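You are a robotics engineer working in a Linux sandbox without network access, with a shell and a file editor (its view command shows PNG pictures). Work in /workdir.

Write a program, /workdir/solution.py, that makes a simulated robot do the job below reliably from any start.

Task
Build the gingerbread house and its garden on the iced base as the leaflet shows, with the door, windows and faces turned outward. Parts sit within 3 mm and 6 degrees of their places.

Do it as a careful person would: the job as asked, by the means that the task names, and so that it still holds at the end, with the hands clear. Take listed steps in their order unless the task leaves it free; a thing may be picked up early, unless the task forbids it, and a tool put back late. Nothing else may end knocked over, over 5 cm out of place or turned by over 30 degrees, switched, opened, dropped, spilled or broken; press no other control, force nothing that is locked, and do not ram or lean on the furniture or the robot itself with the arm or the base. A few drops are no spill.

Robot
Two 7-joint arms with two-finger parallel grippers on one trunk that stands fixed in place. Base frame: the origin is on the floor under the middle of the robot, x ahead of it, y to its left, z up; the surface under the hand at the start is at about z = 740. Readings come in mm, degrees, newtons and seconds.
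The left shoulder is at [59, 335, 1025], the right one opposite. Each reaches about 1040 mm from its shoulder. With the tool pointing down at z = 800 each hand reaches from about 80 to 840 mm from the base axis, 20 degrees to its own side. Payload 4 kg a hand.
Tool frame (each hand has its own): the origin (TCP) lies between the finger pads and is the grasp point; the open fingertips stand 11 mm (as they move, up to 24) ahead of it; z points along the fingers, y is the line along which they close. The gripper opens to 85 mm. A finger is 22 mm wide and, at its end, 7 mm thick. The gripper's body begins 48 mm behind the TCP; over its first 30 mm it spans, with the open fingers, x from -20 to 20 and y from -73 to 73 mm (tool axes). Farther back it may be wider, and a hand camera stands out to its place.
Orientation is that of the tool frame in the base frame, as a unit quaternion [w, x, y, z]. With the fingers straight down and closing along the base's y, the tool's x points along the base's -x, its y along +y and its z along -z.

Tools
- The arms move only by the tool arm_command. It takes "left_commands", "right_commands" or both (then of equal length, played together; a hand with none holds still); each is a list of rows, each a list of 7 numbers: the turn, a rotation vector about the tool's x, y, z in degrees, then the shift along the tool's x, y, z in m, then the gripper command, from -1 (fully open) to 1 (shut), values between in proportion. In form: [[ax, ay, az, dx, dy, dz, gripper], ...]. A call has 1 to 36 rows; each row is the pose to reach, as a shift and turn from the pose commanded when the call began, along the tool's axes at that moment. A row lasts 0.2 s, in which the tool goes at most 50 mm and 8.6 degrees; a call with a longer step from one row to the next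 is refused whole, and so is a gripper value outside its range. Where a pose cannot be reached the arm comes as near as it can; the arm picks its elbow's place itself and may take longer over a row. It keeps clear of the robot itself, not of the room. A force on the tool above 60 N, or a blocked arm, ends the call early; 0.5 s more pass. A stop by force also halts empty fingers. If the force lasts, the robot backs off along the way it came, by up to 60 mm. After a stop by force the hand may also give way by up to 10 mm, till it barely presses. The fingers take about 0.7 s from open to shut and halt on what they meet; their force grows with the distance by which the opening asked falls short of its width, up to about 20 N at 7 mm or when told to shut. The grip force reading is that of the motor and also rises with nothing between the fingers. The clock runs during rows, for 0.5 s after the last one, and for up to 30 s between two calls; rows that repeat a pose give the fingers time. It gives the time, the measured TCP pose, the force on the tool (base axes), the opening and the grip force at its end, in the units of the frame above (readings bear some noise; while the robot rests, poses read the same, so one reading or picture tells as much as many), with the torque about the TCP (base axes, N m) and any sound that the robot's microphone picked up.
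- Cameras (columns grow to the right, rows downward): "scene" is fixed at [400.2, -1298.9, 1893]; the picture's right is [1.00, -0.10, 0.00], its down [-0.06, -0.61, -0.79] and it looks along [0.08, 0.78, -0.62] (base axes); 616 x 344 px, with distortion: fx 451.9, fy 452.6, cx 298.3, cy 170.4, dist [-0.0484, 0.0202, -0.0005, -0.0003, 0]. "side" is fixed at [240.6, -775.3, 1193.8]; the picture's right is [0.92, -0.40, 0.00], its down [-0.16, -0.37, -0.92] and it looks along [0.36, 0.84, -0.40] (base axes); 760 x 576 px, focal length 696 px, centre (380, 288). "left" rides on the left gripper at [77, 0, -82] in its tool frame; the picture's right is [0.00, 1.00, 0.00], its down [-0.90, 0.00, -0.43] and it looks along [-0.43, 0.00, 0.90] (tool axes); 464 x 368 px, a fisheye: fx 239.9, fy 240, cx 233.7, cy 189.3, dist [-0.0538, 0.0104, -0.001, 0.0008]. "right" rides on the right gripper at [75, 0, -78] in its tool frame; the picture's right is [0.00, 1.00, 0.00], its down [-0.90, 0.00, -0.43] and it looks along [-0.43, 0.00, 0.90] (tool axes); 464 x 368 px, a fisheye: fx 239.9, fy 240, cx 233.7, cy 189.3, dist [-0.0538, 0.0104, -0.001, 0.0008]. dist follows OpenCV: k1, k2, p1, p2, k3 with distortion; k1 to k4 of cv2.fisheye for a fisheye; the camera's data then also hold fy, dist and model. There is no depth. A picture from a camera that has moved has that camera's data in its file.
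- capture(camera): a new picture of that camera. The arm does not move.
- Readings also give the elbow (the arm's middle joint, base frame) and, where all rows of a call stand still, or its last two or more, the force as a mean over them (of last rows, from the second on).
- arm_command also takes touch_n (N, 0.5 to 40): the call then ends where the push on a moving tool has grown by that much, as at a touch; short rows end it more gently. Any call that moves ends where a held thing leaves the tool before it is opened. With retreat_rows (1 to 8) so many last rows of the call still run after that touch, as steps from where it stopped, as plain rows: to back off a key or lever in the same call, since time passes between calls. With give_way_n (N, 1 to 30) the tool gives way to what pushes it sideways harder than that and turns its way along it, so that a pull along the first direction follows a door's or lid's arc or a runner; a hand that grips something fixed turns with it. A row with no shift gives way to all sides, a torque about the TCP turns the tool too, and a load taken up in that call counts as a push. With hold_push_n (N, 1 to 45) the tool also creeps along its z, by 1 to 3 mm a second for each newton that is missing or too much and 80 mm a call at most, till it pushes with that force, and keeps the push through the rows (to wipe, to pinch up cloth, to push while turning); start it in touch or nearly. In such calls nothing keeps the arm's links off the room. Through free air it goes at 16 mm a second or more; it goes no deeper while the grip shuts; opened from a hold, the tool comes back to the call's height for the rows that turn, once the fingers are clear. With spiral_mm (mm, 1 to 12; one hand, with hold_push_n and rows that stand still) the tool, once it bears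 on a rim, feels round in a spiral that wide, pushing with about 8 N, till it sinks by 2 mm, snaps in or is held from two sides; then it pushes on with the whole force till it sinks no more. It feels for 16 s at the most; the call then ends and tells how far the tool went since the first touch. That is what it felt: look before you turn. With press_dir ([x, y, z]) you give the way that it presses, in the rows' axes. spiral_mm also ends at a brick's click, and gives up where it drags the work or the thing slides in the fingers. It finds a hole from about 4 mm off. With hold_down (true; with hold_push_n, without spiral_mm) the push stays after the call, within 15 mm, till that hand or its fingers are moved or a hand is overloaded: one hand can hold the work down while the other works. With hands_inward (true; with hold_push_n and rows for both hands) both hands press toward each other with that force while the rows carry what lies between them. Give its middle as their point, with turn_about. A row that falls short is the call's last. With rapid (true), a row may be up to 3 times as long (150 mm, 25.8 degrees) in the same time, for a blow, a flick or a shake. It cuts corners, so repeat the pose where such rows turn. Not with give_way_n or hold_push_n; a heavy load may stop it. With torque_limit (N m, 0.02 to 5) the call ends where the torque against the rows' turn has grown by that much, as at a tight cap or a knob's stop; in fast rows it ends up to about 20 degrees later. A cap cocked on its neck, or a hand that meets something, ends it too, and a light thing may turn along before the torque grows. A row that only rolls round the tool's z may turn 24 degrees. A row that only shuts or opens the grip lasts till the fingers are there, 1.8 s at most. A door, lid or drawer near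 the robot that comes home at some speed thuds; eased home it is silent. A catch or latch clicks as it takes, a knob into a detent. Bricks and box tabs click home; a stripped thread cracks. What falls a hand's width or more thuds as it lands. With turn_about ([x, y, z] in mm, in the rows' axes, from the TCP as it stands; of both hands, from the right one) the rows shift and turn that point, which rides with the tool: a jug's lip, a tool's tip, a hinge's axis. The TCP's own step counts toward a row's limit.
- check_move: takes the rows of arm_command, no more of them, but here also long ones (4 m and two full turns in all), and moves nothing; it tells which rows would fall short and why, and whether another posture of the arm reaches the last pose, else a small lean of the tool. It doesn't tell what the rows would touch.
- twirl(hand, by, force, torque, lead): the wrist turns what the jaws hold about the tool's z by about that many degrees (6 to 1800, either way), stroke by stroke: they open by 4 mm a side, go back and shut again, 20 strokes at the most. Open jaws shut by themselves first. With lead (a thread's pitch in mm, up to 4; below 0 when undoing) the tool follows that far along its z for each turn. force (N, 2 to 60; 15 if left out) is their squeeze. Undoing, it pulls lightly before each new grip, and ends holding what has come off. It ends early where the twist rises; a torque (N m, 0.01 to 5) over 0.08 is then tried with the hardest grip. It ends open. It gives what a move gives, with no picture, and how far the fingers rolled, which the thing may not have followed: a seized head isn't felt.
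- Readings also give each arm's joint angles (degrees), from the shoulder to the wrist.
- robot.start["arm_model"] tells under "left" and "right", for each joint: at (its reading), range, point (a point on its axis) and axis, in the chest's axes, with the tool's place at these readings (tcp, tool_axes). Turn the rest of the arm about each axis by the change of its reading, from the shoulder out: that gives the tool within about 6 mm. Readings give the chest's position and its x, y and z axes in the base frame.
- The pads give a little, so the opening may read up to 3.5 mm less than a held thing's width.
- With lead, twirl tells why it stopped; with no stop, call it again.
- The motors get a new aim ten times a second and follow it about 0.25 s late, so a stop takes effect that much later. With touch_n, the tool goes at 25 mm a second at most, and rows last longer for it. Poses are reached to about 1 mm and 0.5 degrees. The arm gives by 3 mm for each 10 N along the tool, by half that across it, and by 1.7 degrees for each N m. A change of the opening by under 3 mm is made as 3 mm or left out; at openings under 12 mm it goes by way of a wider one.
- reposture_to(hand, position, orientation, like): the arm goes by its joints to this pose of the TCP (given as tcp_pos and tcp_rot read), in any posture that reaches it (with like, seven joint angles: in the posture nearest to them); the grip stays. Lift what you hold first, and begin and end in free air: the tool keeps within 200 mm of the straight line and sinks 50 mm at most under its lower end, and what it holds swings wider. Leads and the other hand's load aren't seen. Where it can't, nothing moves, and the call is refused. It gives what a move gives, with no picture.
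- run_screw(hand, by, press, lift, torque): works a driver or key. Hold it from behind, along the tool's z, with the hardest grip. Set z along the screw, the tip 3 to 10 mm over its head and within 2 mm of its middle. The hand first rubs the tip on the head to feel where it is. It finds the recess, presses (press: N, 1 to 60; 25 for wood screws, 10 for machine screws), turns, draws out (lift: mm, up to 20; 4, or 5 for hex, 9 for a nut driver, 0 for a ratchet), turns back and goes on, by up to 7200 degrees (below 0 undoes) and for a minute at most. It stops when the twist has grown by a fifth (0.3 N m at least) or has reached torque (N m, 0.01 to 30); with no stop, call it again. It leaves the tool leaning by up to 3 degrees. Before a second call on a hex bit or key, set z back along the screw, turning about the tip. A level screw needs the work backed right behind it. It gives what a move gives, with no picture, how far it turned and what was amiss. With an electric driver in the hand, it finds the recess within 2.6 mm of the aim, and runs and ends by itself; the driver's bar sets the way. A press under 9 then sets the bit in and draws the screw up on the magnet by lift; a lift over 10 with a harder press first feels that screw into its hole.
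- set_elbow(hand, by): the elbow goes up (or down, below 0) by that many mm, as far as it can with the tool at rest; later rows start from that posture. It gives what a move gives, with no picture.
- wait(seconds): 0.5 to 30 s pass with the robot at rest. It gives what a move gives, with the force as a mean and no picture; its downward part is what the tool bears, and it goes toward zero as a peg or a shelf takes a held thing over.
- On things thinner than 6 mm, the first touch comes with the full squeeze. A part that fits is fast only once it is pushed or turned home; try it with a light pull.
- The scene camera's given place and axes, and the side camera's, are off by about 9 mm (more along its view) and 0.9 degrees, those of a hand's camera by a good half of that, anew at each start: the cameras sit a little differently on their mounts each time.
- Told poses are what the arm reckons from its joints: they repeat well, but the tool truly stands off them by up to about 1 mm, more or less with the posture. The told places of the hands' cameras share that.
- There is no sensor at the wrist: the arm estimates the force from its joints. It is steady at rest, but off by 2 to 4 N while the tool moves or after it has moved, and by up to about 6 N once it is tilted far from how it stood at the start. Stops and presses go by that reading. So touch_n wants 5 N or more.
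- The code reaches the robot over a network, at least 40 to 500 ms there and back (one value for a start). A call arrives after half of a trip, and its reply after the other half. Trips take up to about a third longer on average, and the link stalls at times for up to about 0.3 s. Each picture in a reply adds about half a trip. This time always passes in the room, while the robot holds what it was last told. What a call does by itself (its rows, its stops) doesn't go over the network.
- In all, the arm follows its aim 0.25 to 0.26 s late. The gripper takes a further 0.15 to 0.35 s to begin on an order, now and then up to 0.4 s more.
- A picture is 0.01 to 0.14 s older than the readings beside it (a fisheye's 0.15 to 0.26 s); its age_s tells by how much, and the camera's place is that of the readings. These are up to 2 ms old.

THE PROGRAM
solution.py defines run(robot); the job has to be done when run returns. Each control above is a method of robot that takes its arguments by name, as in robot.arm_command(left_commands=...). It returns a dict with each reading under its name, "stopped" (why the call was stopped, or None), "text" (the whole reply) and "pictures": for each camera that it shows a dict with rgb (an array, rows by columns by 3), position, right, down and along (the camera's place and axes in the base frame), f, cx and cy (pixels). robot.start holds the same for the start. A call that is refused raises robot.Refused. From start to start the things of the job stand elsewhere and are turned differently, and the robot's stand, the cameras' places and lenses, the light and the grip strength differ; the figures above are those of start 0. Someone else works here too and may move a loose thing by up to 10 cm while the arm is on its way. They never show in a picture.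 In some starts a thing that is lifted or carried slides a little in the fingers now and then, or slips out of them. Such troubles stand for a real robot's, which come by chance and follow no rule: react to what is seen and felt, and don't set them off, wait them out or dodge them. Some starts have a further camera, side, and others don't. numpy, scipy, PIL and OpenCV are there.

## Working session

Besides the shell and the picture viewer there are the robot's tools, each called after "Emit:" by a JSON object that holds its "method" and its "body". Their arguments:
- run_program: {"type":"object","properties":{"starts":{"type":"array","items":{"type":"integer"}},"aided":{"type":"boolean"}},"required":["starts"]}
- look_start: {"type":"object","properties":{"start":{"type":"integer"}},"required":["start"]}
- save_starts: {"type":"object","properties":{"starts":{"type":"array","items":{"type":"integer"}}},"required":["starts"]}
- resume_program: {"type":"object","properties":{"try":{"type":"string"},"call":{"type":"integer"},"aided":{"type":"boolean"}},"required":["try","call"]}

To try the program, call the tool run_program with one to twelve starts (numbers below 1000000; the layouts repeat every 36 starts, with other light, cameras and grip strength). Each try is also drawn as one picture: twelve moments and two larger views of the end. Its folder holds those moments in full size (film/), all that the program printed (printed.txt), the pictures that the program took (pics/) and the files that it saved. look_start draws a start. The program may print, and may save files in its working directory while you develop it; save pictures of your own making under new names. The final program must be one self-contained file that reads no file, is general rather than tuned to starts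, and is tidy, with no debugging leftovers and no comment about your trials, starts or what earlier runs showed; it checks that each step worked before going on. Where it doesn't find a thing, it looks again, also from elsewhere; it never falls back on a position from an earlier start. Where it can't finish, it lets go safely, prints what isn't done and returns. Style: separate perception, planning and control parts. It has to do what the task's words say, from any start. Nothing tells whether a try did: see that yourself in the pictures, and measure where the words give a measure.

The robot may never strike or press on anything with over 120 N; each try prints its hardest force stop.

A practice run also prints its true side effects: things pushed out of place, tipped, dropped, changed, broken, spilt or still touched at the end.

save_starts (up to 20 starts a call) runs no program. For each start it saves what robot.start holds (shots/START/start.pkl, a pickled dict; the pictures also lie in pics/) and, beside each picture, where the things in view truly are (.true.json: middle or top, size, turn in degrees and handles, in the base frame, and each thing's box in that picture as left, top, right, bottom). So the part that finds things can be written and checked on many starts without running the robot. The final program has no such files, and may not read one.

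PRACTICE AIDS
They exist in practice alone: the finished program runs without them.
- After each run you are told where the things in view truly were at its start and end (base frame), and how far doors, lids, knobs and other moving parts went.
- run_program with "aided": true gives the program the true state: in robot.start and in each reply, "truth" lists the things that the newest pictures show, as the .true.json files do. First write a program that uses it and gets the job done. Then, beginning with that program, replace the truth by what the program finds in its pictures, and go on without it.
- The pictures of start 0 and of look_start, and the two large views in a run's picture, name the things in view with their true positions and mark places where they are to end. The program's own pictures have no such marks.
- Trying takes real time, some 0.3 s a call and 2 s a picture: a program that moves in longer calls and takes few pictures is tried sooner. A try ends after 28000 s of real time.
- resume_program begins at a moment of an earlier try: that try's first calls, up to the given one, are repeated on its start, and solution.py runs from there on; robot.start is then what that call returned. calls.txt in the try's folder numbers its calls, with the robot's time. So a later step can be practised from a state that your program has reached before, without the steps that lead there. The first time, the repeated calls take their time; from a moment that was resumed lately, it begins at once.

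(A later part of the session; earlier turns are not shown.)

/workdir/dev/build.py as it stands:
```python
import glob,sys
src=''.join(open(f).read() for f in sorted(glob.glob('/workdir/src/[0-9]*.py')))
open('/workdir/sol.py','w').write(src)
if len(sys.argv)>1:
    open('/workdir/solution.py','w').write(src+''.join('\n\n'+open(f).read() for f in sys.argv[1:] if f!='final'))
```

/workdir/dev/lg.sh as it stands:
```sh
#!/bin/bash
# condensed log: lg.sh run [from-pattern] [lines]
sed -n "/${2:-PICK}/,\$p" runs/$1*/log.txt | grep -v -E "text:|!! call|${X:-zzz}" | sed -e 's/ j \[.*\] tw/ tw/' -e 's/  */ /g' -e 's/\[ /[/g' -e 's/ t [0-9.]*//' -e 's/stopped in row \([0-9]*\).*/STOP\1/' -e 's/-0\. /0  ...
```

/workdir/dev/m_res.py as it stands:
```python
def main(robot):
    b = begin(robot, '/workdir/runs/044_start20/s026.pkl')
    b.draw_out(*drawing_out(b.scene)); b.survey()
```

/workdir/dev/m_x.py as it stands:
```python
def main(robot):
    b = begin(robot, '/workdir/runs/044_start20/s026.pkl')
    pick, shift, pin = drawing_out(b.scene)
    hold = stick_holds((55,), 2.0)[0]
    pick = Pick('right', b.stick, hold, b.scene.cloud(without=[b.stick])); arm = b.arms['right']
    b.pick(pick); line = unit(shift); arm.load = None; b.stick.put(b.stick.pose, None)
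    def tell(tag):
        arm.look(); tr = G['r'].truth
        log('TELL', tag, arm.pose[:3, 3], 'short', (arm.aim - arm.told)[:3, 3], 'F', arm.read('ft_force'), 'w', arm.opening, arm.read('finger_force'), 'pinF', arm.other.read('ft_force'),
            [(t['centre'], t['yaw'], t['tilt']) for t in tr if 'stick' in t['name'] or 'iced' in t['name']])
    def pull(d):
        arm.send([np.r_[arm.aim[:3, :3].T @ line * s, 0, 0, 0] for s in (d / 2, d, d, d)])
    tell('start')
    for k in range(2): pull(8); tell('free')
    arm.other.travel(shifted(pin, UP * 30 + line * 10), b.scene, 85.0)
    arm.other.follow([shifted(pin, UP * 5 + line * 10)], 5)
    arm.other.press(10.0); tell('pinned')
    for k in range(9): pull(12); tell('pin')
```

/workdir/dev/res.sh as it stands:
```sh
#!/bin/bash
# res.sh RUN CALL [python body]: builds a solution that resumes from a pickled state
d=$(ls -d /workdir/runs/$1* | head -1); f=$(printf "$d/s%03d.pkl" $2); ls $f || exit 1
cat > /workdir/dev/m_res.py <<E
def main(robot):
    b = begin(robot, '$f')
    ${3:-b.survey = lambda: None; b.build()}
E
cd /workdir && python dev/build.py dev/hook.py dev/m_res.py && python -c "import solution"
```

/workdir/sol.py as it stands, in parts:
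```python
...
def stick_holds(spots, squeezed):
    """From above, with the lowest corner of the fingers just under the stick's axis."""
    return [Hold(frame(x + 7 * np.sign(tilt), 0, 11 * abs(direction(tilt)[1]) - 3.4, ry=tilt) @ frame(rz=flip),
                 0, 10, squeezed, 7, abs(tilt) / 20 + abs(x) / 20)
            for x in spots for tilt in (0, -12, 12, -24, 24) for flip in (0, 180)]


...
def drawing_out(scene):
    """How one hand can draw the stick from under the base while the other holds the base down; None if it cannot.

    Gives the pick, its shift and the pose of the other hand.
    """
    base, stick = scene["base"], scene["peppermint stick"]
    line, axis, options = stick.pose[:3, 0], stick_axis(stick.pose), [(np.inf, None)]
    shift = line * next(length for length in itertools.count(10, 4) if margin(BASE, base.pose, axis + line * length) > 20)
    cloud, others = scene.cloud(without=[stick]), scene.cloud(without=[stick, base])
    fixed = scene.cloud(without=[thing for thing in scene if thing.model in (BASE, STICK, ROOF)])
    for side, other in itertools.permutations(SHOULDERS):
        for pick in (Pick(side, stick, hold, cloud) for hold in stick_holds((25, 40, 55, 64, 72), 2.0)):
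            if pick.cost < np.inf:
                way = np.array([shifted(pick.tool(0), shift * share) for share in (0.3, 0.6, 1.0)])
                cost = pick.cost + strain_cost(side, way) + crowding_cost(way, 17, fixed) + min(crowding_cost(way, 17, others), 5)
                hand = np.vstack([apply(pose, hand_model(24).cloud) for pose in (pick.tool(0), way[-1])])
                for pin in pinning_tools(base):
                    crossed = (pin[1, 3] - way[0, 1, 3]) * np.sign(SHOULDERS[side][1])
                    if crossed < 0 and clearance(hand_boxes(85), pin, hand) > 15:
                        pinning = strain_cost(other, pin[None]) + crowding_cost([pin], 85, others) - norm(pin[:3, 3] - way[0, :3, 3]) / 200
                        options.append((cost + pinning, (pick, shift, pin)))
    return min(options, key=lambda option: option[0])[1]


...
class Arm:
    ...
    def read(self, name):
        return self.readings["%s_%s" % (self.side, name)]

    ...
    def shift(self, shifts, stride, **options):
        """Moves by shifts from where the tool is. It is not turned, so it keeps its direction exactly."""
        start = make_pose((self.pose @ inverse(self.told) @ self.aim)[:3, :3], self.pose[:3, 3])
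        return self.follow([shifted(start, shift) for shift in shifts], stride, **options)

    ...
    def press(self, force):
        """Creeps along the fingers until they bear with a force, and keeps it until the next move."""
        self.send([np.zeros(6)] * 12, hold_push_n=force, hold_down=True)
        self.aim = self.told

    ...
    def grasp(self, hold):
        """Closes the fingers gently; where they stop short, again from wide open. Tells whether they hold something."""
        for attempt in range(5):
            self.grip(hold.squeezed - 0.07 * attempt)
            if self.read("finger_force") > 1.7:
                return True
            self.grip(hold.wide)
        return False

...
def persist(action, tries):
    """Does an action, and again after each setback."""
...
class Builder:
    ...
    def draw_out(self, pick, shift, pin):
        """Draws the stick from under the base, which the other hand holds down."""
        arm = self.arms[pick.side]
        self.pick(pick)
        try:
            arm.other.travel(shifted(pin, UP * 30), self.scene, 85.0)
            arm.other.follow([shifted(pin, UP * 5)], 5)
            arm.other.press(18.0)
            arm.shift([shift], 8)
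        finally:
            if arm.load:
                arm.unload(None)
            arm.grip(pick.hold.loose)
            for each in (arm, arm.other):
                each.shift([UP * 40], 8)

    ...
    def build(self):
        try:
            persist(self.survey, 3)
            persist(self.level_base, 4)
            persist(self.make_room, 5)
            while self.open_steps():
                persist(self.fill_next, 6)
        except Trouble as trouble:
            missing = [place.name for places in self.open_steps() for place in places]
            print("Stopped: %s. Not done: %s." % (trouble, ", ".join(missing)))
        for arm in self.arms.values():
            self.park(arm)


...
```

```bash
cd /workdir && grep -E "TELL|!!|Error" runs/046_start20/log.txt | sed -e 's/  */ /g' -e 's/\.0\b//g' | cut -c1-220
```

```text
TELL start [ 541.03 -101.23 766.17] short [ 0.2 0.14 -0.22] F [-2, -1, 1.6] w 10.8 17.9 pinF [0.5, -1.5, 0.2] [([469, 29, 755], -176, 2), ([540, -44, 745], -179, 2)]
TELL free [ 540.02 -107.93 765.97] short [ 0.95 -1.16 -0.02] F [-2.8, 0.7, 0.2] w 9.9 16.6 pinF [0.5, -1.5, 0.2] [([471, 24, 755], -177, 2), ([541, -51, 745], 178, 3)]
TELL free [ 540.3 -116.02 766.16] short [ 0.41 -1.06 -0.22] F [-2.3, 0.1, -2.5] w 9.7 16.7 pinF [1, -1.1, -0.1] [([474, 18, 755], -179, 2), ([543, -59, 745], 177, 3)]
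TELL pinned [ 540.7 -117.42 765.96] short [ 0.01 0.34 -0.02] F [-0.8, -3.1, -1.8] w 9.2 17.4 pinF [0.4, -1.9, 9.6] [([474, 17, 755], -179, 3), ([544, -60, 745], 176, 3)]
TELL pin [ 538.99 -125.52 765.86] short [ 1.34 -3.55 0.08] F [0.1, 3, 0.7] w 9.2 16.9 pinF [-0.8, -1.9, 9.9] [([473, 13, 755], 180, 3), ([542, -68, 745], 177, 3)]
TELL pin [ 538.97 -137.71 765.56] short [ 0.98 -3.34 0.38] F [-0.9, 3.4, -1.5] w 9.2 16.5 pinF [-0.7, -1.5, 9.8] [([474, 8, 754], 178, 3), ([542, -80, 745], 177, 2)]
TELL pin [ 539.25 -150.3 765.56] short [ 0.31 -2.74 0.38] F [0.4, 2.1, -1.4] w 9.2 16.4 pinF [-1.5, -2, 10.5] [([473, 7, 754], 178, 3), ([543, -93, 745], 176, 1)]
TELL pin [ 538.93 -162.4 765.76] short [ 0.24 -2.63 0.18] F [0.2, 2.8, -2.1] w 9.2 17.3 pinF [-1.9, -1.9, 10.2] [([473, 6, 754], 177, 3), ([543, -105, 745], 176, 1)]
TELL pin [ 538.91 -174.19 765.86] short [-0.12 -2.83 0.08] F [-0.1, 1.6, 0.7] w 9.2 17.2 pinF [-2.2, -1.9, 10.3] [([473, 6, 754], 177, 3), ([543, -117, 745], 176, 1)]
TELL pin [ 538.2 -186.38 765.76] short [ 0.21 -2.62 0.18] F [2, 1.1, -1.6] w 9.2 17.1 pinF [-2.4, -2.1, 10.5] [([472, 6, 754], 177, 3), ([542, -129, 745], 176, 1)]
TELL pin [ 537.88 -198.07 765.66] short [ 0.14 -2.92 0.28] F [-0.3, 1.9, -1.4] w 9.2 16.8 pinF [-2.5, -2, 10.5] [([472, 6, 754], 177, 2), ([542, -140, 745], 176, 1)]
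TELL pin [ 537.46 -210.46 765.66] short [ 0.18 -2.51 0.28] F [2.1, 1.4, -1.6] w 9.2 16.9 pinF [-2.7, -2, 10.6] [([472, 5, 754], 177, 2), ([541, -153, 745], 176, 1)]
TELL pin [ 537.04 -222.05 765.86] short [ 0.21 -2.9 0.08] F [-0.4, 3.7, -1.6] w 9.2 16.6 pinF [-2.8, -2, 10.6] [([472, 5, 754], 177, 2), ([541, -164, 745], 176, 1)]
```

```bash
cd /workdir && cat > dev/ed15.py <<'E'
from dev.ed import *
sub(4,'0, 10, squeezed, 7, abs(tilt) / 20 + abs(x) / 20)','0, 10, squeezed, 7, abs(tilt) / 4 + abs(x) / 20)')
sub(4,'(25, 40, 55, 64, 72), 2.0)','(25, 40, 55, 64, 72), 4.5)')
sub(6,'press(18.0)','press(10.0)')
sub(6,'arm.shift([shift], 8)','arm.shift([shift], 6)')
sub(6,'persist(self.level_base, 4)','persist(self.level_base, 6)')
sub(5,'if self.read("finger_force") > 1.7:','if self.read("finger_force") > 1.7 and self.opening > hold.width - 4:')
E
python -m dev.ed15 && python dev/build.py && dev/res.sh 044_start4 319 "b.survey = lambda: None; b.make_room = lambda: None; b.build()"
```

```text
/workdir/runs/044_start4/s319.pkl
```

Emit:
{"method": "resume_program", "body": {"try": "runs/044_start4", "call": 319, "aided": true}}

```text
start 4: the program ran to its end; ended at 812 s after 39 calls; force stops 0; side effects: none; picture: runs/047_start4/film.png
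truly, at the start (base frame, mm): iced gingerbread base middle [507.0, 30.0, 754.0], turned -178.0 degrees; gingerbread wall middle [657.0, 327.0, 783.0], turned -86.0 degrees; gingerbread wall middle [705.0, 330.0, 783.0], turned -86.0 degrees; gingerbread door gable middle [753.0, 334.0, 813.0], turned -86.0 degrees; gingerbread window gable middle [801.0, 338.0, 813.0], turned -86.0 degrees; gingerbread fence middle [640.0, -193.0, 770.0], turned -75.0 degrees; gingerbread fence middle [667.0, -293.0, 770.0], turned -75.0 degrees; gingerbread man middle [698.0, -159.0, 787.0], turned -75.0 degrees; snowman cookie middle [717.0, -231.0, 781.0], turned -75.0 degrees; forked tree cookie middle [766.0, -159.0, 790.0], turned -75.0 degrees; pointed tree cookie middle [792.0, -260.0, 794.0], turned -75.0 degrees; gingerbread roof middle [498.0, 423.0, 753.0], turned -111.0 degrees; candy cane middle [719.0, -313.0, 784.0], turned -75.0 degrees; gingerbread roof middle [485.0, -286.0, 753.0], turned 146.0 degrees; candy cane middle [757.0, -303.0, 784.0], turned -75.0 degrees; peppermint stick middle [481.0, 163.0, 745.0], turned 153.0 degrees
truly, at the end (base frame, mm): iced gingerbread base middle [501.0, 15.0, 748.0], turned -174.0 degrees; gingerbread wall middle [485.0, -22.0, 793.0], turned -84.0 degrees; gingerbread wall middle [584.0, -11.0, 793.0], turned 96.0 degrees; gingerbread door gable middle [529.0, 33.0, 811.0], turned -174.0 degrees; gingerbread window gable middle [540.0, -66.0, 811.0], turned 6.0 degrees; gingerbread fence middle [599.0, 118.0, 768.0], turned -174.0 degrees; gingerbread fence middle [385.0, 96.0, 768.0], turned -174.0 degrees; gingerbread man middle [454.0, 83.0, 785.0], turned -174.0 degrees; snowman cookie middle [393.0, 40.0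, 779.0], turned -174.0 degrees; forked tree cookie middle [402.0, -45.0, 788.0], turned -174.0 degrees; pointed tree cookie middle [402.0, -46.0, 804.0], turned -84.0 degrees; gingerbread roof middle [486.0, -22.0, 854.0], turned -174.0 degrees; candy cane middle [563.0, 102.0, 782.0], turned 4.0 degrees; gingerbread roof middle [583.0, -11.0, 854.0], turned 6.0 degrees; candy cane middle [758.0, -304.0, 783.0], turned -75.0 degrees; peppermint stick middle [535.0, -19.0, 884.0], turned -174.0 degrees
Setback: the right cane is out of reach.
Setback: the right cane is out of reach.
Setback: the right cane is out of reach.
Setback: the right cane is out of reach.
Setback: the right cane is out of reach.
Setback: the right cane is out of reach.
Stopped: the right cane is out of reach. Not done: right cane.
```

```bash
cd /workdir && W=150 dev/lg.sh 047_start4 "PICK" 100
```

```text
PICK pointed tree right call 319 cost 2.1 lean 3 hold [-22.83 0 69.11 0 -12. 0 ] cpu 1
 move 320 left [380 620 1090.] err [0.47 -2.49 -0.72 0.1 0.22 -0.07] F [0.6, -1.1, 0.6] w 85.2 0.0 tw -90 
 move 322 right [780.88 -240.07 869.94] err [-0.57 1.2 -0.5 0.1 0.05 -0.03] F [0.3, -1.1, 0.8] w 33.6 0.0 tw -88 
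 look v323 right
 fit garden rack 1 [-1.45 -0.23 0 0 0 -0.31] 113/170
 fit pointed tree 1 [0 -0.98 0.02 -0.74 0.01 -0.42] 65/79
 move 324 right [780.17 -239.05 854.98] err [-0.28 0.71 0.38 -0.14 0.04 -0.01] F [0.6, -0.5, 2.9] w 33.6 0.1 tw -86 
 move 325 right [782.2 -238.54 815.03] err [0.34 0.2 -0.23 -0.14 0.04 -0.02] F [-0.9, -0.7, -0.5] w 33.6 0.2 tw -85 
 grip 326 right 23 22.5 0.2
 grip 327 right 6.4 7.2 0.0
 grip 328 right 23 23.1 0.1
 grip 329 right 6.33 7.2 0.9
 grip 330 right 23 23.1 0.0
 grip 331 right 6.260000000000001 7.2 1.9
 move 332 right [781.68 -238.33 830.17] err [0.05 0.59 -0.62 -0.2 0.11 -0.15] F [0.1, -2.0, -1.9] w 6.9 1.3 tw -85 
PUT pointed tree call 332
 move 333 right [400.58 -22.19 911.24] err [1.48 1.5 -1.19 -0.28 0.1 0.2 ] F [-0.6, -0.2, -2.1] w 6.9 1.3 tw -30 
 look v334 right
 fit base 1 [-0.05 -0.06 0 0 0 -0.01] 43/65
 fit forked tree 1 [-0.05 0.66 0.04 1.85 0.05 -0.13] 47/55
 slid [0 0 0.] true e cookie [1.7 -0.41 0.2 ] dyaw 0.4 tilt 1
 move 335 right [400.37 -21.32 904.24] err [0.29 0.07 -0.41 0.3 0.13 0.11] F [0.4, 2.0, 1.2] w 6.9 1.4 tw -30 
 move 336 right [400.79 -21.44 825.29] err [0.37 0.69 -0.02 0.05 0.08 0 ] F [0.1, -2.6, 2.0] w 6.9 2.2 tw -26 
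 look v337 right
 slid [0 0 4.] true e cookie [2. -0.82 -3.93] dyaw 0.3 tilt 0
 grip 338 right 15 14.7 0.1
 move 339 right [401.56 -21.2 875.23] err [0.08 -0.12 -0.01 0 0 0.01] F [1.7, -0.6, -2.6] w 14.7 0.2 tw -28 
 move 340 right [447.54 -70.16 901.11] err [0.17 1.01 -0.44 -0.04 0.17 0.08] F [-0.6, -0.7, -1.9] w 85.2 0.1 tw 0 
 look v341 right
 fit base 1 [0 0.04 0 0 0 0 ] 11/18
 fit pointed tree 1 [2.55 -0.42 -1.36 -1.58 0.18 0.55] 63/74
 measured True pointed tree true e cookie [-0.96 -0.73 1.36] dyaw -0.3 tilt 0
 DONE pointed tree est err [1.65 -0.2 -1.36 -1.58 0.18 0.55] true e cookie [0.84 0.42 0.01] dyaw 0.3 tilt 0
PICK front cane right call 341 cost 0.2 lean 0 hold [10.2 0 68.6 0 0 -90 ] cpu 5
 move 342 right [721.1 -324.28 879.65] err [-0.7 0.42 0.76 -0.03 -0.02 0.1 ] F [-0.1, -2.1, -0.7] w 40.8 0.1 tw -11 
 look v343 right
 fit garden rack 1 [1.37 0.27 0 0 0 -0.15] 97/111
 fit front cane 1 [0.01 0.02 -0.04 -0.66 0.24 1.43] 58/84
 move 344 right [722.62 -323.95 864.6 ] err [0.12 -0.16 -0.12 -0.19 -0.03 -0.08] F [0.0, -0.5, -0.6] w 40.8 0.1 tw -12 
 move 345 right [721.01 -319.52 824.88] err [0.21 -0.26 0.38 -0.19 -0.02 -0.09] F [0.9, -1.7, 1.7] w 40.8 0.1 tw -12 
 grip 346 right 24.5 27.3 4.4
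 move 347 right [721.75 -320.9 839.41] err [-0.06 0.01 -0.42 0.33 -0.07 -0.05] F [-0.1, -1.4, 0.1] w 27.3 4.4 tw -12 
PUT left cane call 347
 move 348 right [559.03 101.53 846.02] err [0.62 0.43 -0.92 -0.08 -0.19 -0.17] F [0.0, -1.1, 0.3] w 27.3 4.6 tw -45 
 look v349 right
 fit base 1 [0.1 -0.06 0 0 0 0 ] 50/62
 fit front cane 1 [0.01 -0.05 0.1 0 0 0.06] 41/66
 measured True front cane true ndy cane [0.21 -0.1 0.11] dyaw -0.8 tilt 3
 stem [0.52 0.52 -0.1 0.6 -0.6 0 ] true ndy cane [-0.04 -0.34 0.11] dyaw -0.8 tilt 3
 move 350 right [559.51 102.41 839.13] err [0.39 -0.13 0.27 -0.09 -0.13 -0.13] F [0.1, 0.6, 2.0] w 27.3 4.9 tw -45 
 move 351 right [559.78 101.66 827.14] err [-0.25 -0.26 0.8 0.03 -0.17 -0.09] F [-0.4, 1.1, 2.1] w 27.3 4.1 tw -45 
 look v352 right
 fit front cane 1 [-0.05 -0.13 -0.23 0.01 0 0 ] 42/63
 measured True front cane true ndy cane [0.32 0.06 0.95] dyaw -0.8 tilt 2
 move 353 right [560.75 101.51 826.38] err [-0.06 -0.69 -0.57 0.09 -0.03 -0.06] F [-1.6, 0.6, 2.0] w 27.3 4.4 tw -45 
 grip 354 right 35 34.8 0.0
 move 355 right [559.47 102. 876.91] err [0.12 0.28 -0.16 0 0 0.01] F [0.9, -0.3, -2.3] w 34.8 0.1 tw -46 
 move 356 right [517.46 127.16 879.34] err [0.5 0.57 -0.37 0.1 0.32 0.07] F [0.9, -0.4, 2.0] w 85.2 0.0 tw -45 
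 look v357 right
 fit base 1 [0.07 -0.26 0 0 0 0 ] 58/88
 fit front cane 1 [-0.06 0.11 -0.05 -2.32 3.47 -3.46] 51/68
 measured True front cane true ndy cane [0.51 -0.08 0.55] dyaw 1.8 tilt 5
 DONE left cane est err [-0.06 0.11 -0.05 -2.32 3.47 -3.46] true ndy cane [2.06 0.39 -0.21] dyaw -1.7 tilt 5
SAY Setback: the right cane is out of reach.
SAY Setback: the right cane is out of reach.
SAY Setback: the right cane is out of reach.
SAY Setback: the right cane is out of reach.
SAY Setback: the right cane is out of reach.
SAY Setback: the right cane is out of reach.
SAY Stopped: the right cane is out of reach. Not done: right cane.
 move 358 right [380 -620 1090.] err [-2.5 0.73 1.22 -0.1 -0.14 0.12] F [-0.3, 0.5, 0.4] w 85.2 0.2 tw -45 
END sim 811.6 pics 8 cpu 19
```

```bash
cd /workdir && wc -l src/*.py && cat src/1_geometry.py src/2_kit.py
```

```text
  274 src/1_geometry.py
  176 src/2_kit.py
  518 src/3_perception.py
  501 src/4_planning.py
  122 src/5_control.py
  355 src/6_job.py
 1946 total
"""Builds the gingerbread house and its garden on the iced base, as the leaflet shows.

Lengths are in mm, angles in degrees, poses are 4 x 4 matrices. The parts of this file:
geometry, the kit, perception, planning, control and the job itself.
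"""
import functools
import itertools
import math

import cv2
import numpy as np
from scipy.spatial.transform import Rotation

# =====================================================================================
# Geometry
# =====================================================================================

UP = np.array([0.0, 0.0, 1.0])
inverse = np.linalg.inv
norm = np.linalg.norm


def unit(v):
    v = np.asarray(v, float)
    return v / np.maximum(norm(v, axis=-1, keepdims=True), 1e-9)


def dot(a, b):
    return (a * b).sum(-1)


def make_pose(rotation, position):
    pose = np.eye(4)
    pose[:3, :3], pose[:3, 3] = rotation, position
    return pose


def frame(x=0.0, y=0.0, z=0.0, rx=0.0, ry=0.0, rz=0.0):
    """A pose from turns about the fixed x, y and z axes, followed by a shift."""
    (cx, sx), (cy, sy), (cz, sz) = ((math.cos(math.radians(a)), math.sin(math.radians(a))) for a in (rx, ry, rz))
    return np.array([[cz * cy, cz * sy * sx - sz * cx, cz * sy * cx + sz * sx, x],
                     [sz * cy, sz * sy * sx + cz * cx, sz * sy * cx - cz * sx, y],
                     [-sy, cy * sx, cy * cx, z], [0.0, 0.0, 0.0, 1.0]])


def from_step(step):
    """A pose from six numbers: a shift and a rotation vector."""
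    return make_pose(Rotation.from_rotvec(step[3:], degrees=True).as_matrix(), step[:3])


def to_step(pose):
    return np.r_[pose[:3, 3], Rotation.from_matrix(pose[:3, :3]).as_rotvec(degrees=True)]


def apply(pose, points):
    return np.asarray(points, float) @ pose[:3, :3].T + pose[:3, 3]


def shifted(pose, shift):
    return make_pose(pose[:3, :3], pose[:3, 3] + shift)


def turned(pose, rotation_vector, point):
    """The pose after a turn about an axis through a point, both in the outer frame."""
    turn = Rotation.from_rotvec(rotation_vector, degrees=True).as_matrix()
    return make_pose(turn, point - turn @ point) @ pose


def gap(a, b):
    """The distance and the angle between two poses."""
    step = to_step(inverse(a) @ b)
    return norm(step[:3]), norm(step[3:])


def even_steps(poses, shift, turn):
    """Poses along a path, its first left out, each at most a shift and a turn from the one before."""
    steps = [to_step(inverse(a) @ b) for a, b in zip(poses, poses[1:])]
    done = np.cumsum([0] + [max(norm(step[:3]) / shift, norm(step[3:]) / turn, 1e-6) for step in steps])
    stations = np.interp(np.linspace(0, done[-1], math.ceil(done[-1]) + 1)[1:-1], done, range(len(done)))
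    return [poses[int(s)] @ from_step(steps[int(s)] * (s % 1)) for s in stations] + poses[-1:]


def heading(pose):
    return math.degrees(math.atan2(pose[1, 0], pose[0, 0]))


def slant(pose):
    return math.degrees(math.acos(min(1.0, pose[2, 2])))


def level(pose):
    return frame(*pose[:3, 3], rz=heading(pose))


def direction(angle):
    return np.array([math.cos(math.radians(angle)), math.sin(math.radians(angle)), 0.0])


def along_line(point, line):
    """The pose at a point whose x runs along a line and whose y is level."""
    y = unit(np.cross(UP, line))
    return make_pose(np.c_[unit(line), y, np.cross(unit(line), y)], point)


def smooth(share):
    share = min(max(share, 0.0), 1.0)
    return share * share * (3 - 2 * share)


def arc(x, y, radius, start, stop, count):
    return [(x, y) + radius * direction(a)[:2] for a in np.linspace(start, stop, count)]


def circle(x, y, radius, count=16):
    return arc(x, y, radius, 0, 360, count + 1)[:-1]


def rectangle(x, y, width, depth):
    return [(x + i * width / 2, y + j * depth / 2) for i, j in ((-1, -1), (1, -1), (1, 1), (-1, 1))]


def mirrored(half):
    """A whole outline from its right half, which runs from the bottom to the top."""
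    return list(half) + [(-x, y) for x, y in reversed(half) if abs(x) > 1e-6]


def spread(length, spacing):
    """Evenly spaced fractions of a length, clear of both ends."""
    count = max(1, round(length / spacing))
    return (np.arange(count) + 0.5) / count


# Colour classes, as bits
BROWN, TAN, GREY, WHITE, RED, GREEN, DARK = (1 << k for k in range(7))
PALE = GREY | WHITE
ANY = BROWN | TAN | PALE | RED | GREEN

# Kinds of feature: the outline against the background, an edge on a face, a thin line on a face
OUTLINE, EDGE, LINE = range(3)


class Features:
    """Points on a model where a picture shows a change of colour.

    Each has five vectors (point, tangent, outward direction, the normals of the two faces that
    meet there) and three numbers (kind, colours inside, colours outside).
    """

    def __init__(self, vectors=(), codes=()):
        self.vectors = np.array(vectors, float).reshape(-1, 5, 3)
        self.codes = np.array(codes, int).reshape(-1, 3)

    def __add__(self, other):
        return Features(np.r_[self.vectors, other.vectors], np.r_[self.codes, other.codes])

    def __getitem__(self, chosen):
        return Features(self.vectors[chosen], self.codes[chosen])

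    def __len__(self):
        return len(self.codes)

    def moved(self, pose):
        vectors = self.vectors @ pose[:3, :3].T
        vectors[:, 0] += pose[:3, 3]
        return Features(vectors, self.codes)


def marks(points, height, kind, inside, outside, closed=False, spacing=4.0):
    """Features along a line on a face that looks along z; its inside lies on the left."""
    points = [np.array([x, y, height]) for x, y in points]
    vectors = []
    for a, b in zip(points, points[1:] + points[:1] * closed):
        tangent = unit(b - a)
        vectors += [(a + (b - a) * f, tangent, np.cross(tangent, UP), UP, UP) for f in spread(norm(b - a), spacing)]
    return Features(vectors, [(kind, inside, outside)] * len(vectors))


class Prism:
    """A counter-clockwise polygon drawn out along its z, set into a model by a pose."""

    def __init__(self, outline, low, high, colour, place=np.eye(4)):
        self.corners = np.array(outline, float)
        self.sides = np.roll(self.corners, -1, axis=0) - self.corners
        self.low, self.high, self.colour, self.place = low, high, colour, place
        self.bounds = np.array([np.r_[self.corners.min(0), low], np.r_[self.corners.max(0), high]])

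    def features(self, spacing, outside, caps=True):
        vectors = []
        tangents = unit(np.c_[self.sides, np.zeros(len(self.sides))])
        normals = np.cross(tangents, UP)
        for k, (corner, side) in enumerate(zip(self.corners, self.sides)):
            for z, cap in ((self.low, -UP), (self.high, UP)) * caps:
                vectors += [(np.r_[corner + side * f, z], tangents[k], normals[k] + cap, normals[k], cap)
                            for f in spread(norm(side), spacing)]
            if np.cross(tangents[k - 1], tangents[k])[2] > 0.01:
                length = self.high - self.low
                vectors += [(np.r_[corner, self.low + length * f], UP, normals[k - 1] + normals[k],
                             normals[k - 1], normals[k]) for f in spread(length, min(spacing, length / 3))]
        return Features(vectors, [(OUTLINE, self.colour, outside)] * len(vectors)).moved(self.place)

    def cloud(self):
        """Points on the surface, for collision checks."""
        contour = self.corners.astype(np.float32)
        flat = [c + s * f for c, s in zip(self.corners, self.sides) for f in np.arange(0, 1, 1 / math.ceil(norm(s) / 8))]
        grid = itertools.product(*(np.arange(a + 7, b, 14.0) for a, b in self.bounds.T[:2]))
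        flat += [p for p in grid if cv2.pointPolygonTest(contour, p, False) > 0]
        heights = np.linspace(self.low, self.high, 2 + int((self.high - self.low) / 19))
        return apply(self.place, [(x, y, z) for x, y in flat for z in heights])

    def entry(self, pose, origin, rays):
        """How many ray lengths from the origin each ray enters the prism (infinite for a miss)."""
        back = inverse(pose @ self.place)
        start, rays = apply(back, origin), rays @ back[:3, :3].T + 1e-9
        limits = (self.bounds[:, None] - start) / rays
        first, last = limits.min(0), limits.max(0)
        near = (first.max(1) < last.min(1)) & (last.min(1) > 0)
        result = np.full(len(rays), np.inf)
        if near.any():
            ray, first, last = rays[near, None], first[near, 2:], last[near, 2:]
            to = self.corners - start[:2]
            cross = ray[..., 0] * self.sides[:, 1] - ray[..., 1] * self.sides[:, 0] + 1e-15
            at = (to[:, 0] * self.sides[:, 1] - to[:, 1] * self.sides[:, 0]) / cross
            along = (to[:, 0] * ray[..., 1] - to[:, 1] * ray[..., 0]) / cross
            crossed = (along >= 0) & (along < 1) & (at > first)
            through_side = np.where(crossed & (at < last), at, np.inf).min(1)
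            result[near] = np.where(crossed.sum(1) % 2 == 1, first[:, 0], through_side)
        return result


def first_hits(solids, origin, rays):
    """Where each ray first meets one of the solids (pairs of a prism and a pose), and its colour (0 for a miss)."""
    entries = np.array([solid.entry(pose, origin, rays) for solid, pose in solids])
    colours = np.array([solid.colour for solid, _ in solids])
    return entries.min(0), colours[entries.argmin(0)] * np.isfinite(entries.min(0))


def solids_of(things):
    return [(solid, thing.pose) for thing in things for solid in thing.model.solids]


def margin(model, pose, cloud):
    """The level distance of points from the outline of a thing; below 0 where they lie inside it."""
    beyond = np.abs(apply(inverse(level(pose)), cloud) - model.middle)[:, :2] - np.ptp(model.bounds, axis=0)[:2] / 2
    return (norm(np.maximum(beyond, 0), axis=1) + np.minimum(beyond.max(1), 0)).min()


class Model:
    """The shape and the look of one kind of thing."""

    def __init__(self, solids, features):
        self.solids, self.features = solids, features
        self.cloud = np.vstack([solid.cloud() for solid in solids])
        self.bounds = np.array([self.cloud.min(0), self.cloud.max(0)])
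        self.middle = self.bounds.mean(0)


class Thing:
    """A thing in the room. It moves with its parent: a rack, the base or a hand."""

    def __init__(self, name, model, local, parent=None):
        self.name, self.model, self.local, self.parent = name, model, local, parent

    @property
    def pose(self):
        return self.local if self.parent is None else self.parent.pose @ self.local

    def put(self, pose, parent):
        self.parent = parent
        self.local = pose if parent is None else inverse(parent.pose) @ pose

    def correct(self, change):
        self.put(change @ self.pose, self.parent)


# =====================================================================================
# The kit and the gripper
# =====================================================================================

TABLE_Z = 740.0
BASE_SIZE, RACK_SIZE, ROOF_SIZE = (300.0, 220.0, 16.0), (200.0, 190.0, 18.0), (104.0, 160.0, 7.0)
LEAFLET_FOOT = (380.0, 50.0, 0.0)
STICK_LENGTH, STICK_RADIUS = 150.0, 5.0
TAB_DEPTH = 12.0
APEX, PITCH = 121.6, 40.0
HOOK = (10.0, 0.0, 50.0)    # the centre of a cane's bend
STANDING = frame(rx=90)     # a standing cookie: x across, z up, its iced face toward -y


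def tab(half):
    return [(half - 1.5, -TAB_DEPTH), (half, 1.5 - TAB_DEPTH), (half, 0)]


def on_slope(down, out):
    c, s = direction(PITCH)[:2]
    return down * c + out * s, APEX - down * s + out * c


def cookie(half_outline, icing=Features(), colour=BROWN):
    plate = Prism(mirrored(half_outline), -3.5, 3.5, colour, STANDING)
    return Model([plate], plate.features(3.0, ANY & ~colour & ~RED) + icing.moved(STANDING))


def piping(lines, height):
    return sum((marks(line, height, LINE, PALE, BROWN) for line in lines), Features())


def slab(size, colour):
    """A board with rounded corners and its origin in the middle of its top."""
    x, y, radius = size[0] / 2 - 5, size[1] / 2 - 5, 5
    return Prism(mirrored(arc(x, -y, radius, -90, 0, 3) + arc(x, y, radius, 0, 90, 3)), -size[2], 0, colour)


def rod(start, end, radius, colour):
    axis = unit(np.subtract(end, start))
    side = unit(np.cross([0.3, 1.0, 0.1], axis))
    place = make_pose(np.c_[side, np.cross(axis, side), axis], start)
    return Prism(circle(0, 0, radius, 12), 0, norm(np.subtract(end, start)), colour, place)


def make_base():
    """The base, and a model of its slots alone."""
    slots = [(HOUSE_X, y, 63.4) for y in GABLE_Y] + [(x, y, 31.2) for x, y in GARDEN_SLOTS.values()]
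    outlines = [rectangle(x, y, length, 10.3) for x, y, length in slots]
    outlines += [circle(x, CANE_Y, 5.55, 12) for x in CANE_X]
    cake, icing = slab(BASE_SIZE, BROWN), Prism(rectangle(0, 0, BASE_SIZE[0] - 12, BASE_SIZE[1] - 12), -1, 0.05, WHITE)
    rim, edges = cake.features(7.0, PALE), sum((marks(o, 0, EDGE, BROWN, PALE, True, 3.5) for o in outlines), Features())
    return Model([cake, icing], edges + rim[rim.vectors[:, 0, 2] < -1]), Model([icing], edges)


def make_leaflet():
    """It leans back toward +y. The origin is the middle of the strip of table under its foot."""
    width, depth = LEAFLET_FOOT[:2]
    sheet = Prism(rectangle(0, 150, width, 300), -0.2, 0, WHITE, frame(y=-depth / 2, rx=58.5))
    foot = marks([(-width / 2, 110), (-width / 2, 0), (width / 2, 0), (width / 2, 110)], 0, EDGE, PALE, GREY, spacing=5.0)
    return Model([sheet], foot.moved(sheet.place))


def make_rack():
    board = slab(RACK_SIZE, TAN)
    return Model([board], board.features(7.0, PALE))


def make_roof():
    """Origin under the knob; x runs from the ridge to the eave and y along the ridge."""
    plate = Prism(rectangle(0, 0, *ROOF_SIZE[:2]), 0, 7, BROWN)
    knob = Prism(circle(0, 0, 9.6), 7, 24, RED)
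    rows = {-46: range(-7, 8, 2), -26: (-2, 0, 2), -6: (-7, -5, -3, 3, 5, 7), 16.5: range(-6, 7, 2), 38: range(-7, 8, 2)}
    scallops = [arc(x, 9.5 * k, 9.5, -60, 60, 4) for x, places in rows.items() for k in places]
    holes = [marks(rectangle(-21, y, 20.2, 9.2), 7, EDGE, PALE, BROWN, True) for y in (-50, 50)]
    features = plate.features(6.0, PALE | TAN) + knob.features(6.0, BROWN, False) + piping(scallops, 7.6)
    return Model([plate, knob], sum(holes, features))


def make_cane():
    """Origin where the stem enters its hole; the hook points along x. Only the hook's stripes are always alike."""
    path = [(x, 0, z) for x, z in [(0, -TAB_DEPTH), (0, HOOK[2])] + arc(HOOK[0], HOOK[2], 10.7, 160, -20, 10)]
    colours = [RED | PALE] + [RED, RED, PALE, PALE] * 3
    rods, features = [rod(a, b, 3.9, colour) for a, b, colour in zip(path, path[1:], colours)], Features()
    for piece in rods[1:]:
        features += piece.features(1.5, ~RED if piece.colour == RED else BROWN | TAN, False)
    for k, angle in enumerate(range(140, 0, -40)):
        joint = frame(*HOOK, ry=-angle) @ frame(10.7)
        features += Features([(3.9 * d, np.cross(UP, d), UP * (-1) ** (k + 1), d, d) for d in map(direction, range(0, 360, 15))],
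                             [(EDGE, RED, PALE | DARK)] * 24).moved(joint)
    return Model(rods, features)


def make_stick():
    """Origin in its middle; it lies along x."""
    body = rod((-STICK_LENGTH / 2, 0, 0), (STICK_LENGTH / 2, 0, 0), STICK_RADIUS, RED | PALE)
    return Model([body], body.features(4.0, BROWN))


# Where the parts go, in the frame of the base, whose garden lies toward -y
HOUSE_X, GABLE_Y = -30.0, (-15.0, 85.0)
CANE_X, CANE_Y = (-58.0, -14.0), -80.0
GARDEN_SLOTS = {"gingerbread man": (40.0, -72.0), "snowman": (105.0, -35.0), "forked tree": (105.0, 50.0),
                "left fence": (-108.0, -92.0), "right fence": (108.0, -92.0)}

GABLE_OUTLINE = (tab(30) + [(66, 0), (66, 66.2), (55.7, 74.8), (54.35, 72), (54.35, 36), (45.65, 36), (45.65, 72),
                            (44.2, 76), (44.2, 84.5)]
                 + [on_slope(*p) for p in ((40, 0), (40, 9), (38, 12), (24, 12), (22, 9), (22, 0), (0, 0))])
TREE_SIDE = [(33, 0), (33, 13), (17.5, 35), (26, 35), (13.5, 57), (20.5, 57)]
WINDOW_BARS = [line for s in (-1, 1) for k in (-1, 0, 1)
               for line in ([(21 * s + 12 * k, 22), (21 * s + 12 * k, 46)], [(11 * s, 34 + 14 * k), (31 * s, 34 + 14 * k)])]
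FENCE_BARS = [[(x, 4), (x, 26)] for x in (-25.5, -8.5, 8.5, 25.5)] + [[(-29, z), (29, z)] for z in (9.5, 19.5)]

BASE, SLOTS = make_base()
LEAFLET = make_leaflet()
RACK = make_rack()
ROOF = make_roof()
CANE = make_cane()
STICK = make_stick()
DOOR_GABLE = cookie(GABLE_OUTLINE, marks([(15, 7)] + arc(0, 35.5, 15, 0, 180, 9) + [(-15, 7)], 4, EDGE, RED, ANY & ~RED))
WINDOW_GABLE = cookie(GABLE_OUTLINE)
WALL = cookie([(43.7, 0), (45.65, 3), (45.65, 38), (54.35, 38), (54.35, 3), (56.3, 0), (68, 0), (68, 74)],
              piping(WINDOW_BARS, 4))
FENCE = cookie(tab(14) + [(34, 0), (34, 25.5), (25.5, 35), (17, 25.5), (8.5, 35), (0, 25.5)], piping(FENCE_BARS, 4))
MAN = cookie(tab(14) + [(17.3, 6), (16, 11), (10.7, 19.5), (10.7, 34)] + arc(19, 40, 6, -90, 90, 5)
             + arc(0, 57, 12, -66, 90, 7))
SNOWMAN = cookie(tab(14) + arc(0, 17, 20, -45, 66, 7) + arc(0, 46, 13, -45, 90, 6),
                 marks(arc(0, 17, 18.3, -45, 225, 16), 3.8, EDGE, PALE, BROWN | TAN))
FORKED_TREE = cookie(tab(14) + TREE_SIDE + [(10.5, 76), (5.8, 76), (4.35, 73), (4.35, 40)], colour=BROWN | GREEN)
POINTED_TREE = cookie([(0, 42), (4.35, 42), (4.35, 3), (5.8, 0)] + TREE_SIDE + [(0, 96)], colour=BROWN | GREEN)

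# What stands in each rack: name, model and pose in the rack's frame, whose front lies toward -y
RACK_CONTENTS = {
    "wall rack": [("window gable", WINDOW_GABLE, frame(-12.5, 72)), ("door gable", DOOR_GABLE, frame(-12.5, 24)),
                  ("rear wall", WALL, frame(-12.5, -24, -TAB_DEPTH)), ("front wall", WALL, frame(-12.5, -72, -TAB_DEPTH))],
    "garden rack": [("forked tree", FORKED_TREE, frame(-52, 65)), ("pointed tree", POINTED_TREE, frame(52, 65, -TAB_DEPTH)),
                    ("gingerbread man", MAN, frame(-70, 0)), ("snowman", SNOWMAN, frame(4, 0)),
                    ("first fence", FENCE, frame(-52, -65)), ("second fence", FENCE, frame(52, -65)),
                    ("front cane", CANE, frame(72.6, -20, ry=5.5)), ("rear cane", CANE, frame(72.6, 20, ry=5.5))]}


def on_table(model, pose):
    """The pose in which a thing rests level on the table there."""
    return frame(*pose[:2, 3], TABLE_Z - model.bounds[0, 2], rz=heading(pose))


CAMERA = np.array([76.0, 0.0, -80.0])       # in the tool frame


def fingertip(opening):
    """How far the fingertips stand ahead of the TCP."""
    return math.sqrt(57.0 ** 2 - (opening / 2 - 5) ** 2) - 32.6


def finger_boxes(opening):
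    """Boxes (lowest and highest corner, in the tool frame) around the fingers and their links."""
    h, t = opening / 2, fingertip(opening)
    finger = [(11, h, h + 7.5, t - 38, t), (11, h, h + 14, t - 43, t - 6), (14, h, min(h + 33, 74), t - 54, t - 42),
              (17, min(h, 15), min(h + 46, 74), t - 70, t - 54)]
    boxes = [((-x, a, z0), (x, b, z1)) for x, y0, y1, z0, z1 in finger for a, b in ((y0, y1), (-y1, -y0))]
    span = 66 + opening / 10
    return np.array(boxes + [((-20, -span, -88), (20, span, -46))])


def hand_boxes(opening):
    """The fingers, the gripper's body, the cameras and the wrist."""
    rest = [((-57, -45, -190), (39, 45, -78)), ((39, -18, -125), (101, 18, -79)),
            ((39, -48, -190), (86, 48, -120)), ((-48, -48, -360), (48, 48, -190))]
    return np.r_[finger_boxes(opening), rest]


@functools.cache
def hand_model(opening):
    return Model([Prism(rectangle(*(a + b)[:2] / 2, *(b - a)[:2]), a[2], b[2], DARK) for a, b in hand_boxes(opening)], Features())
```

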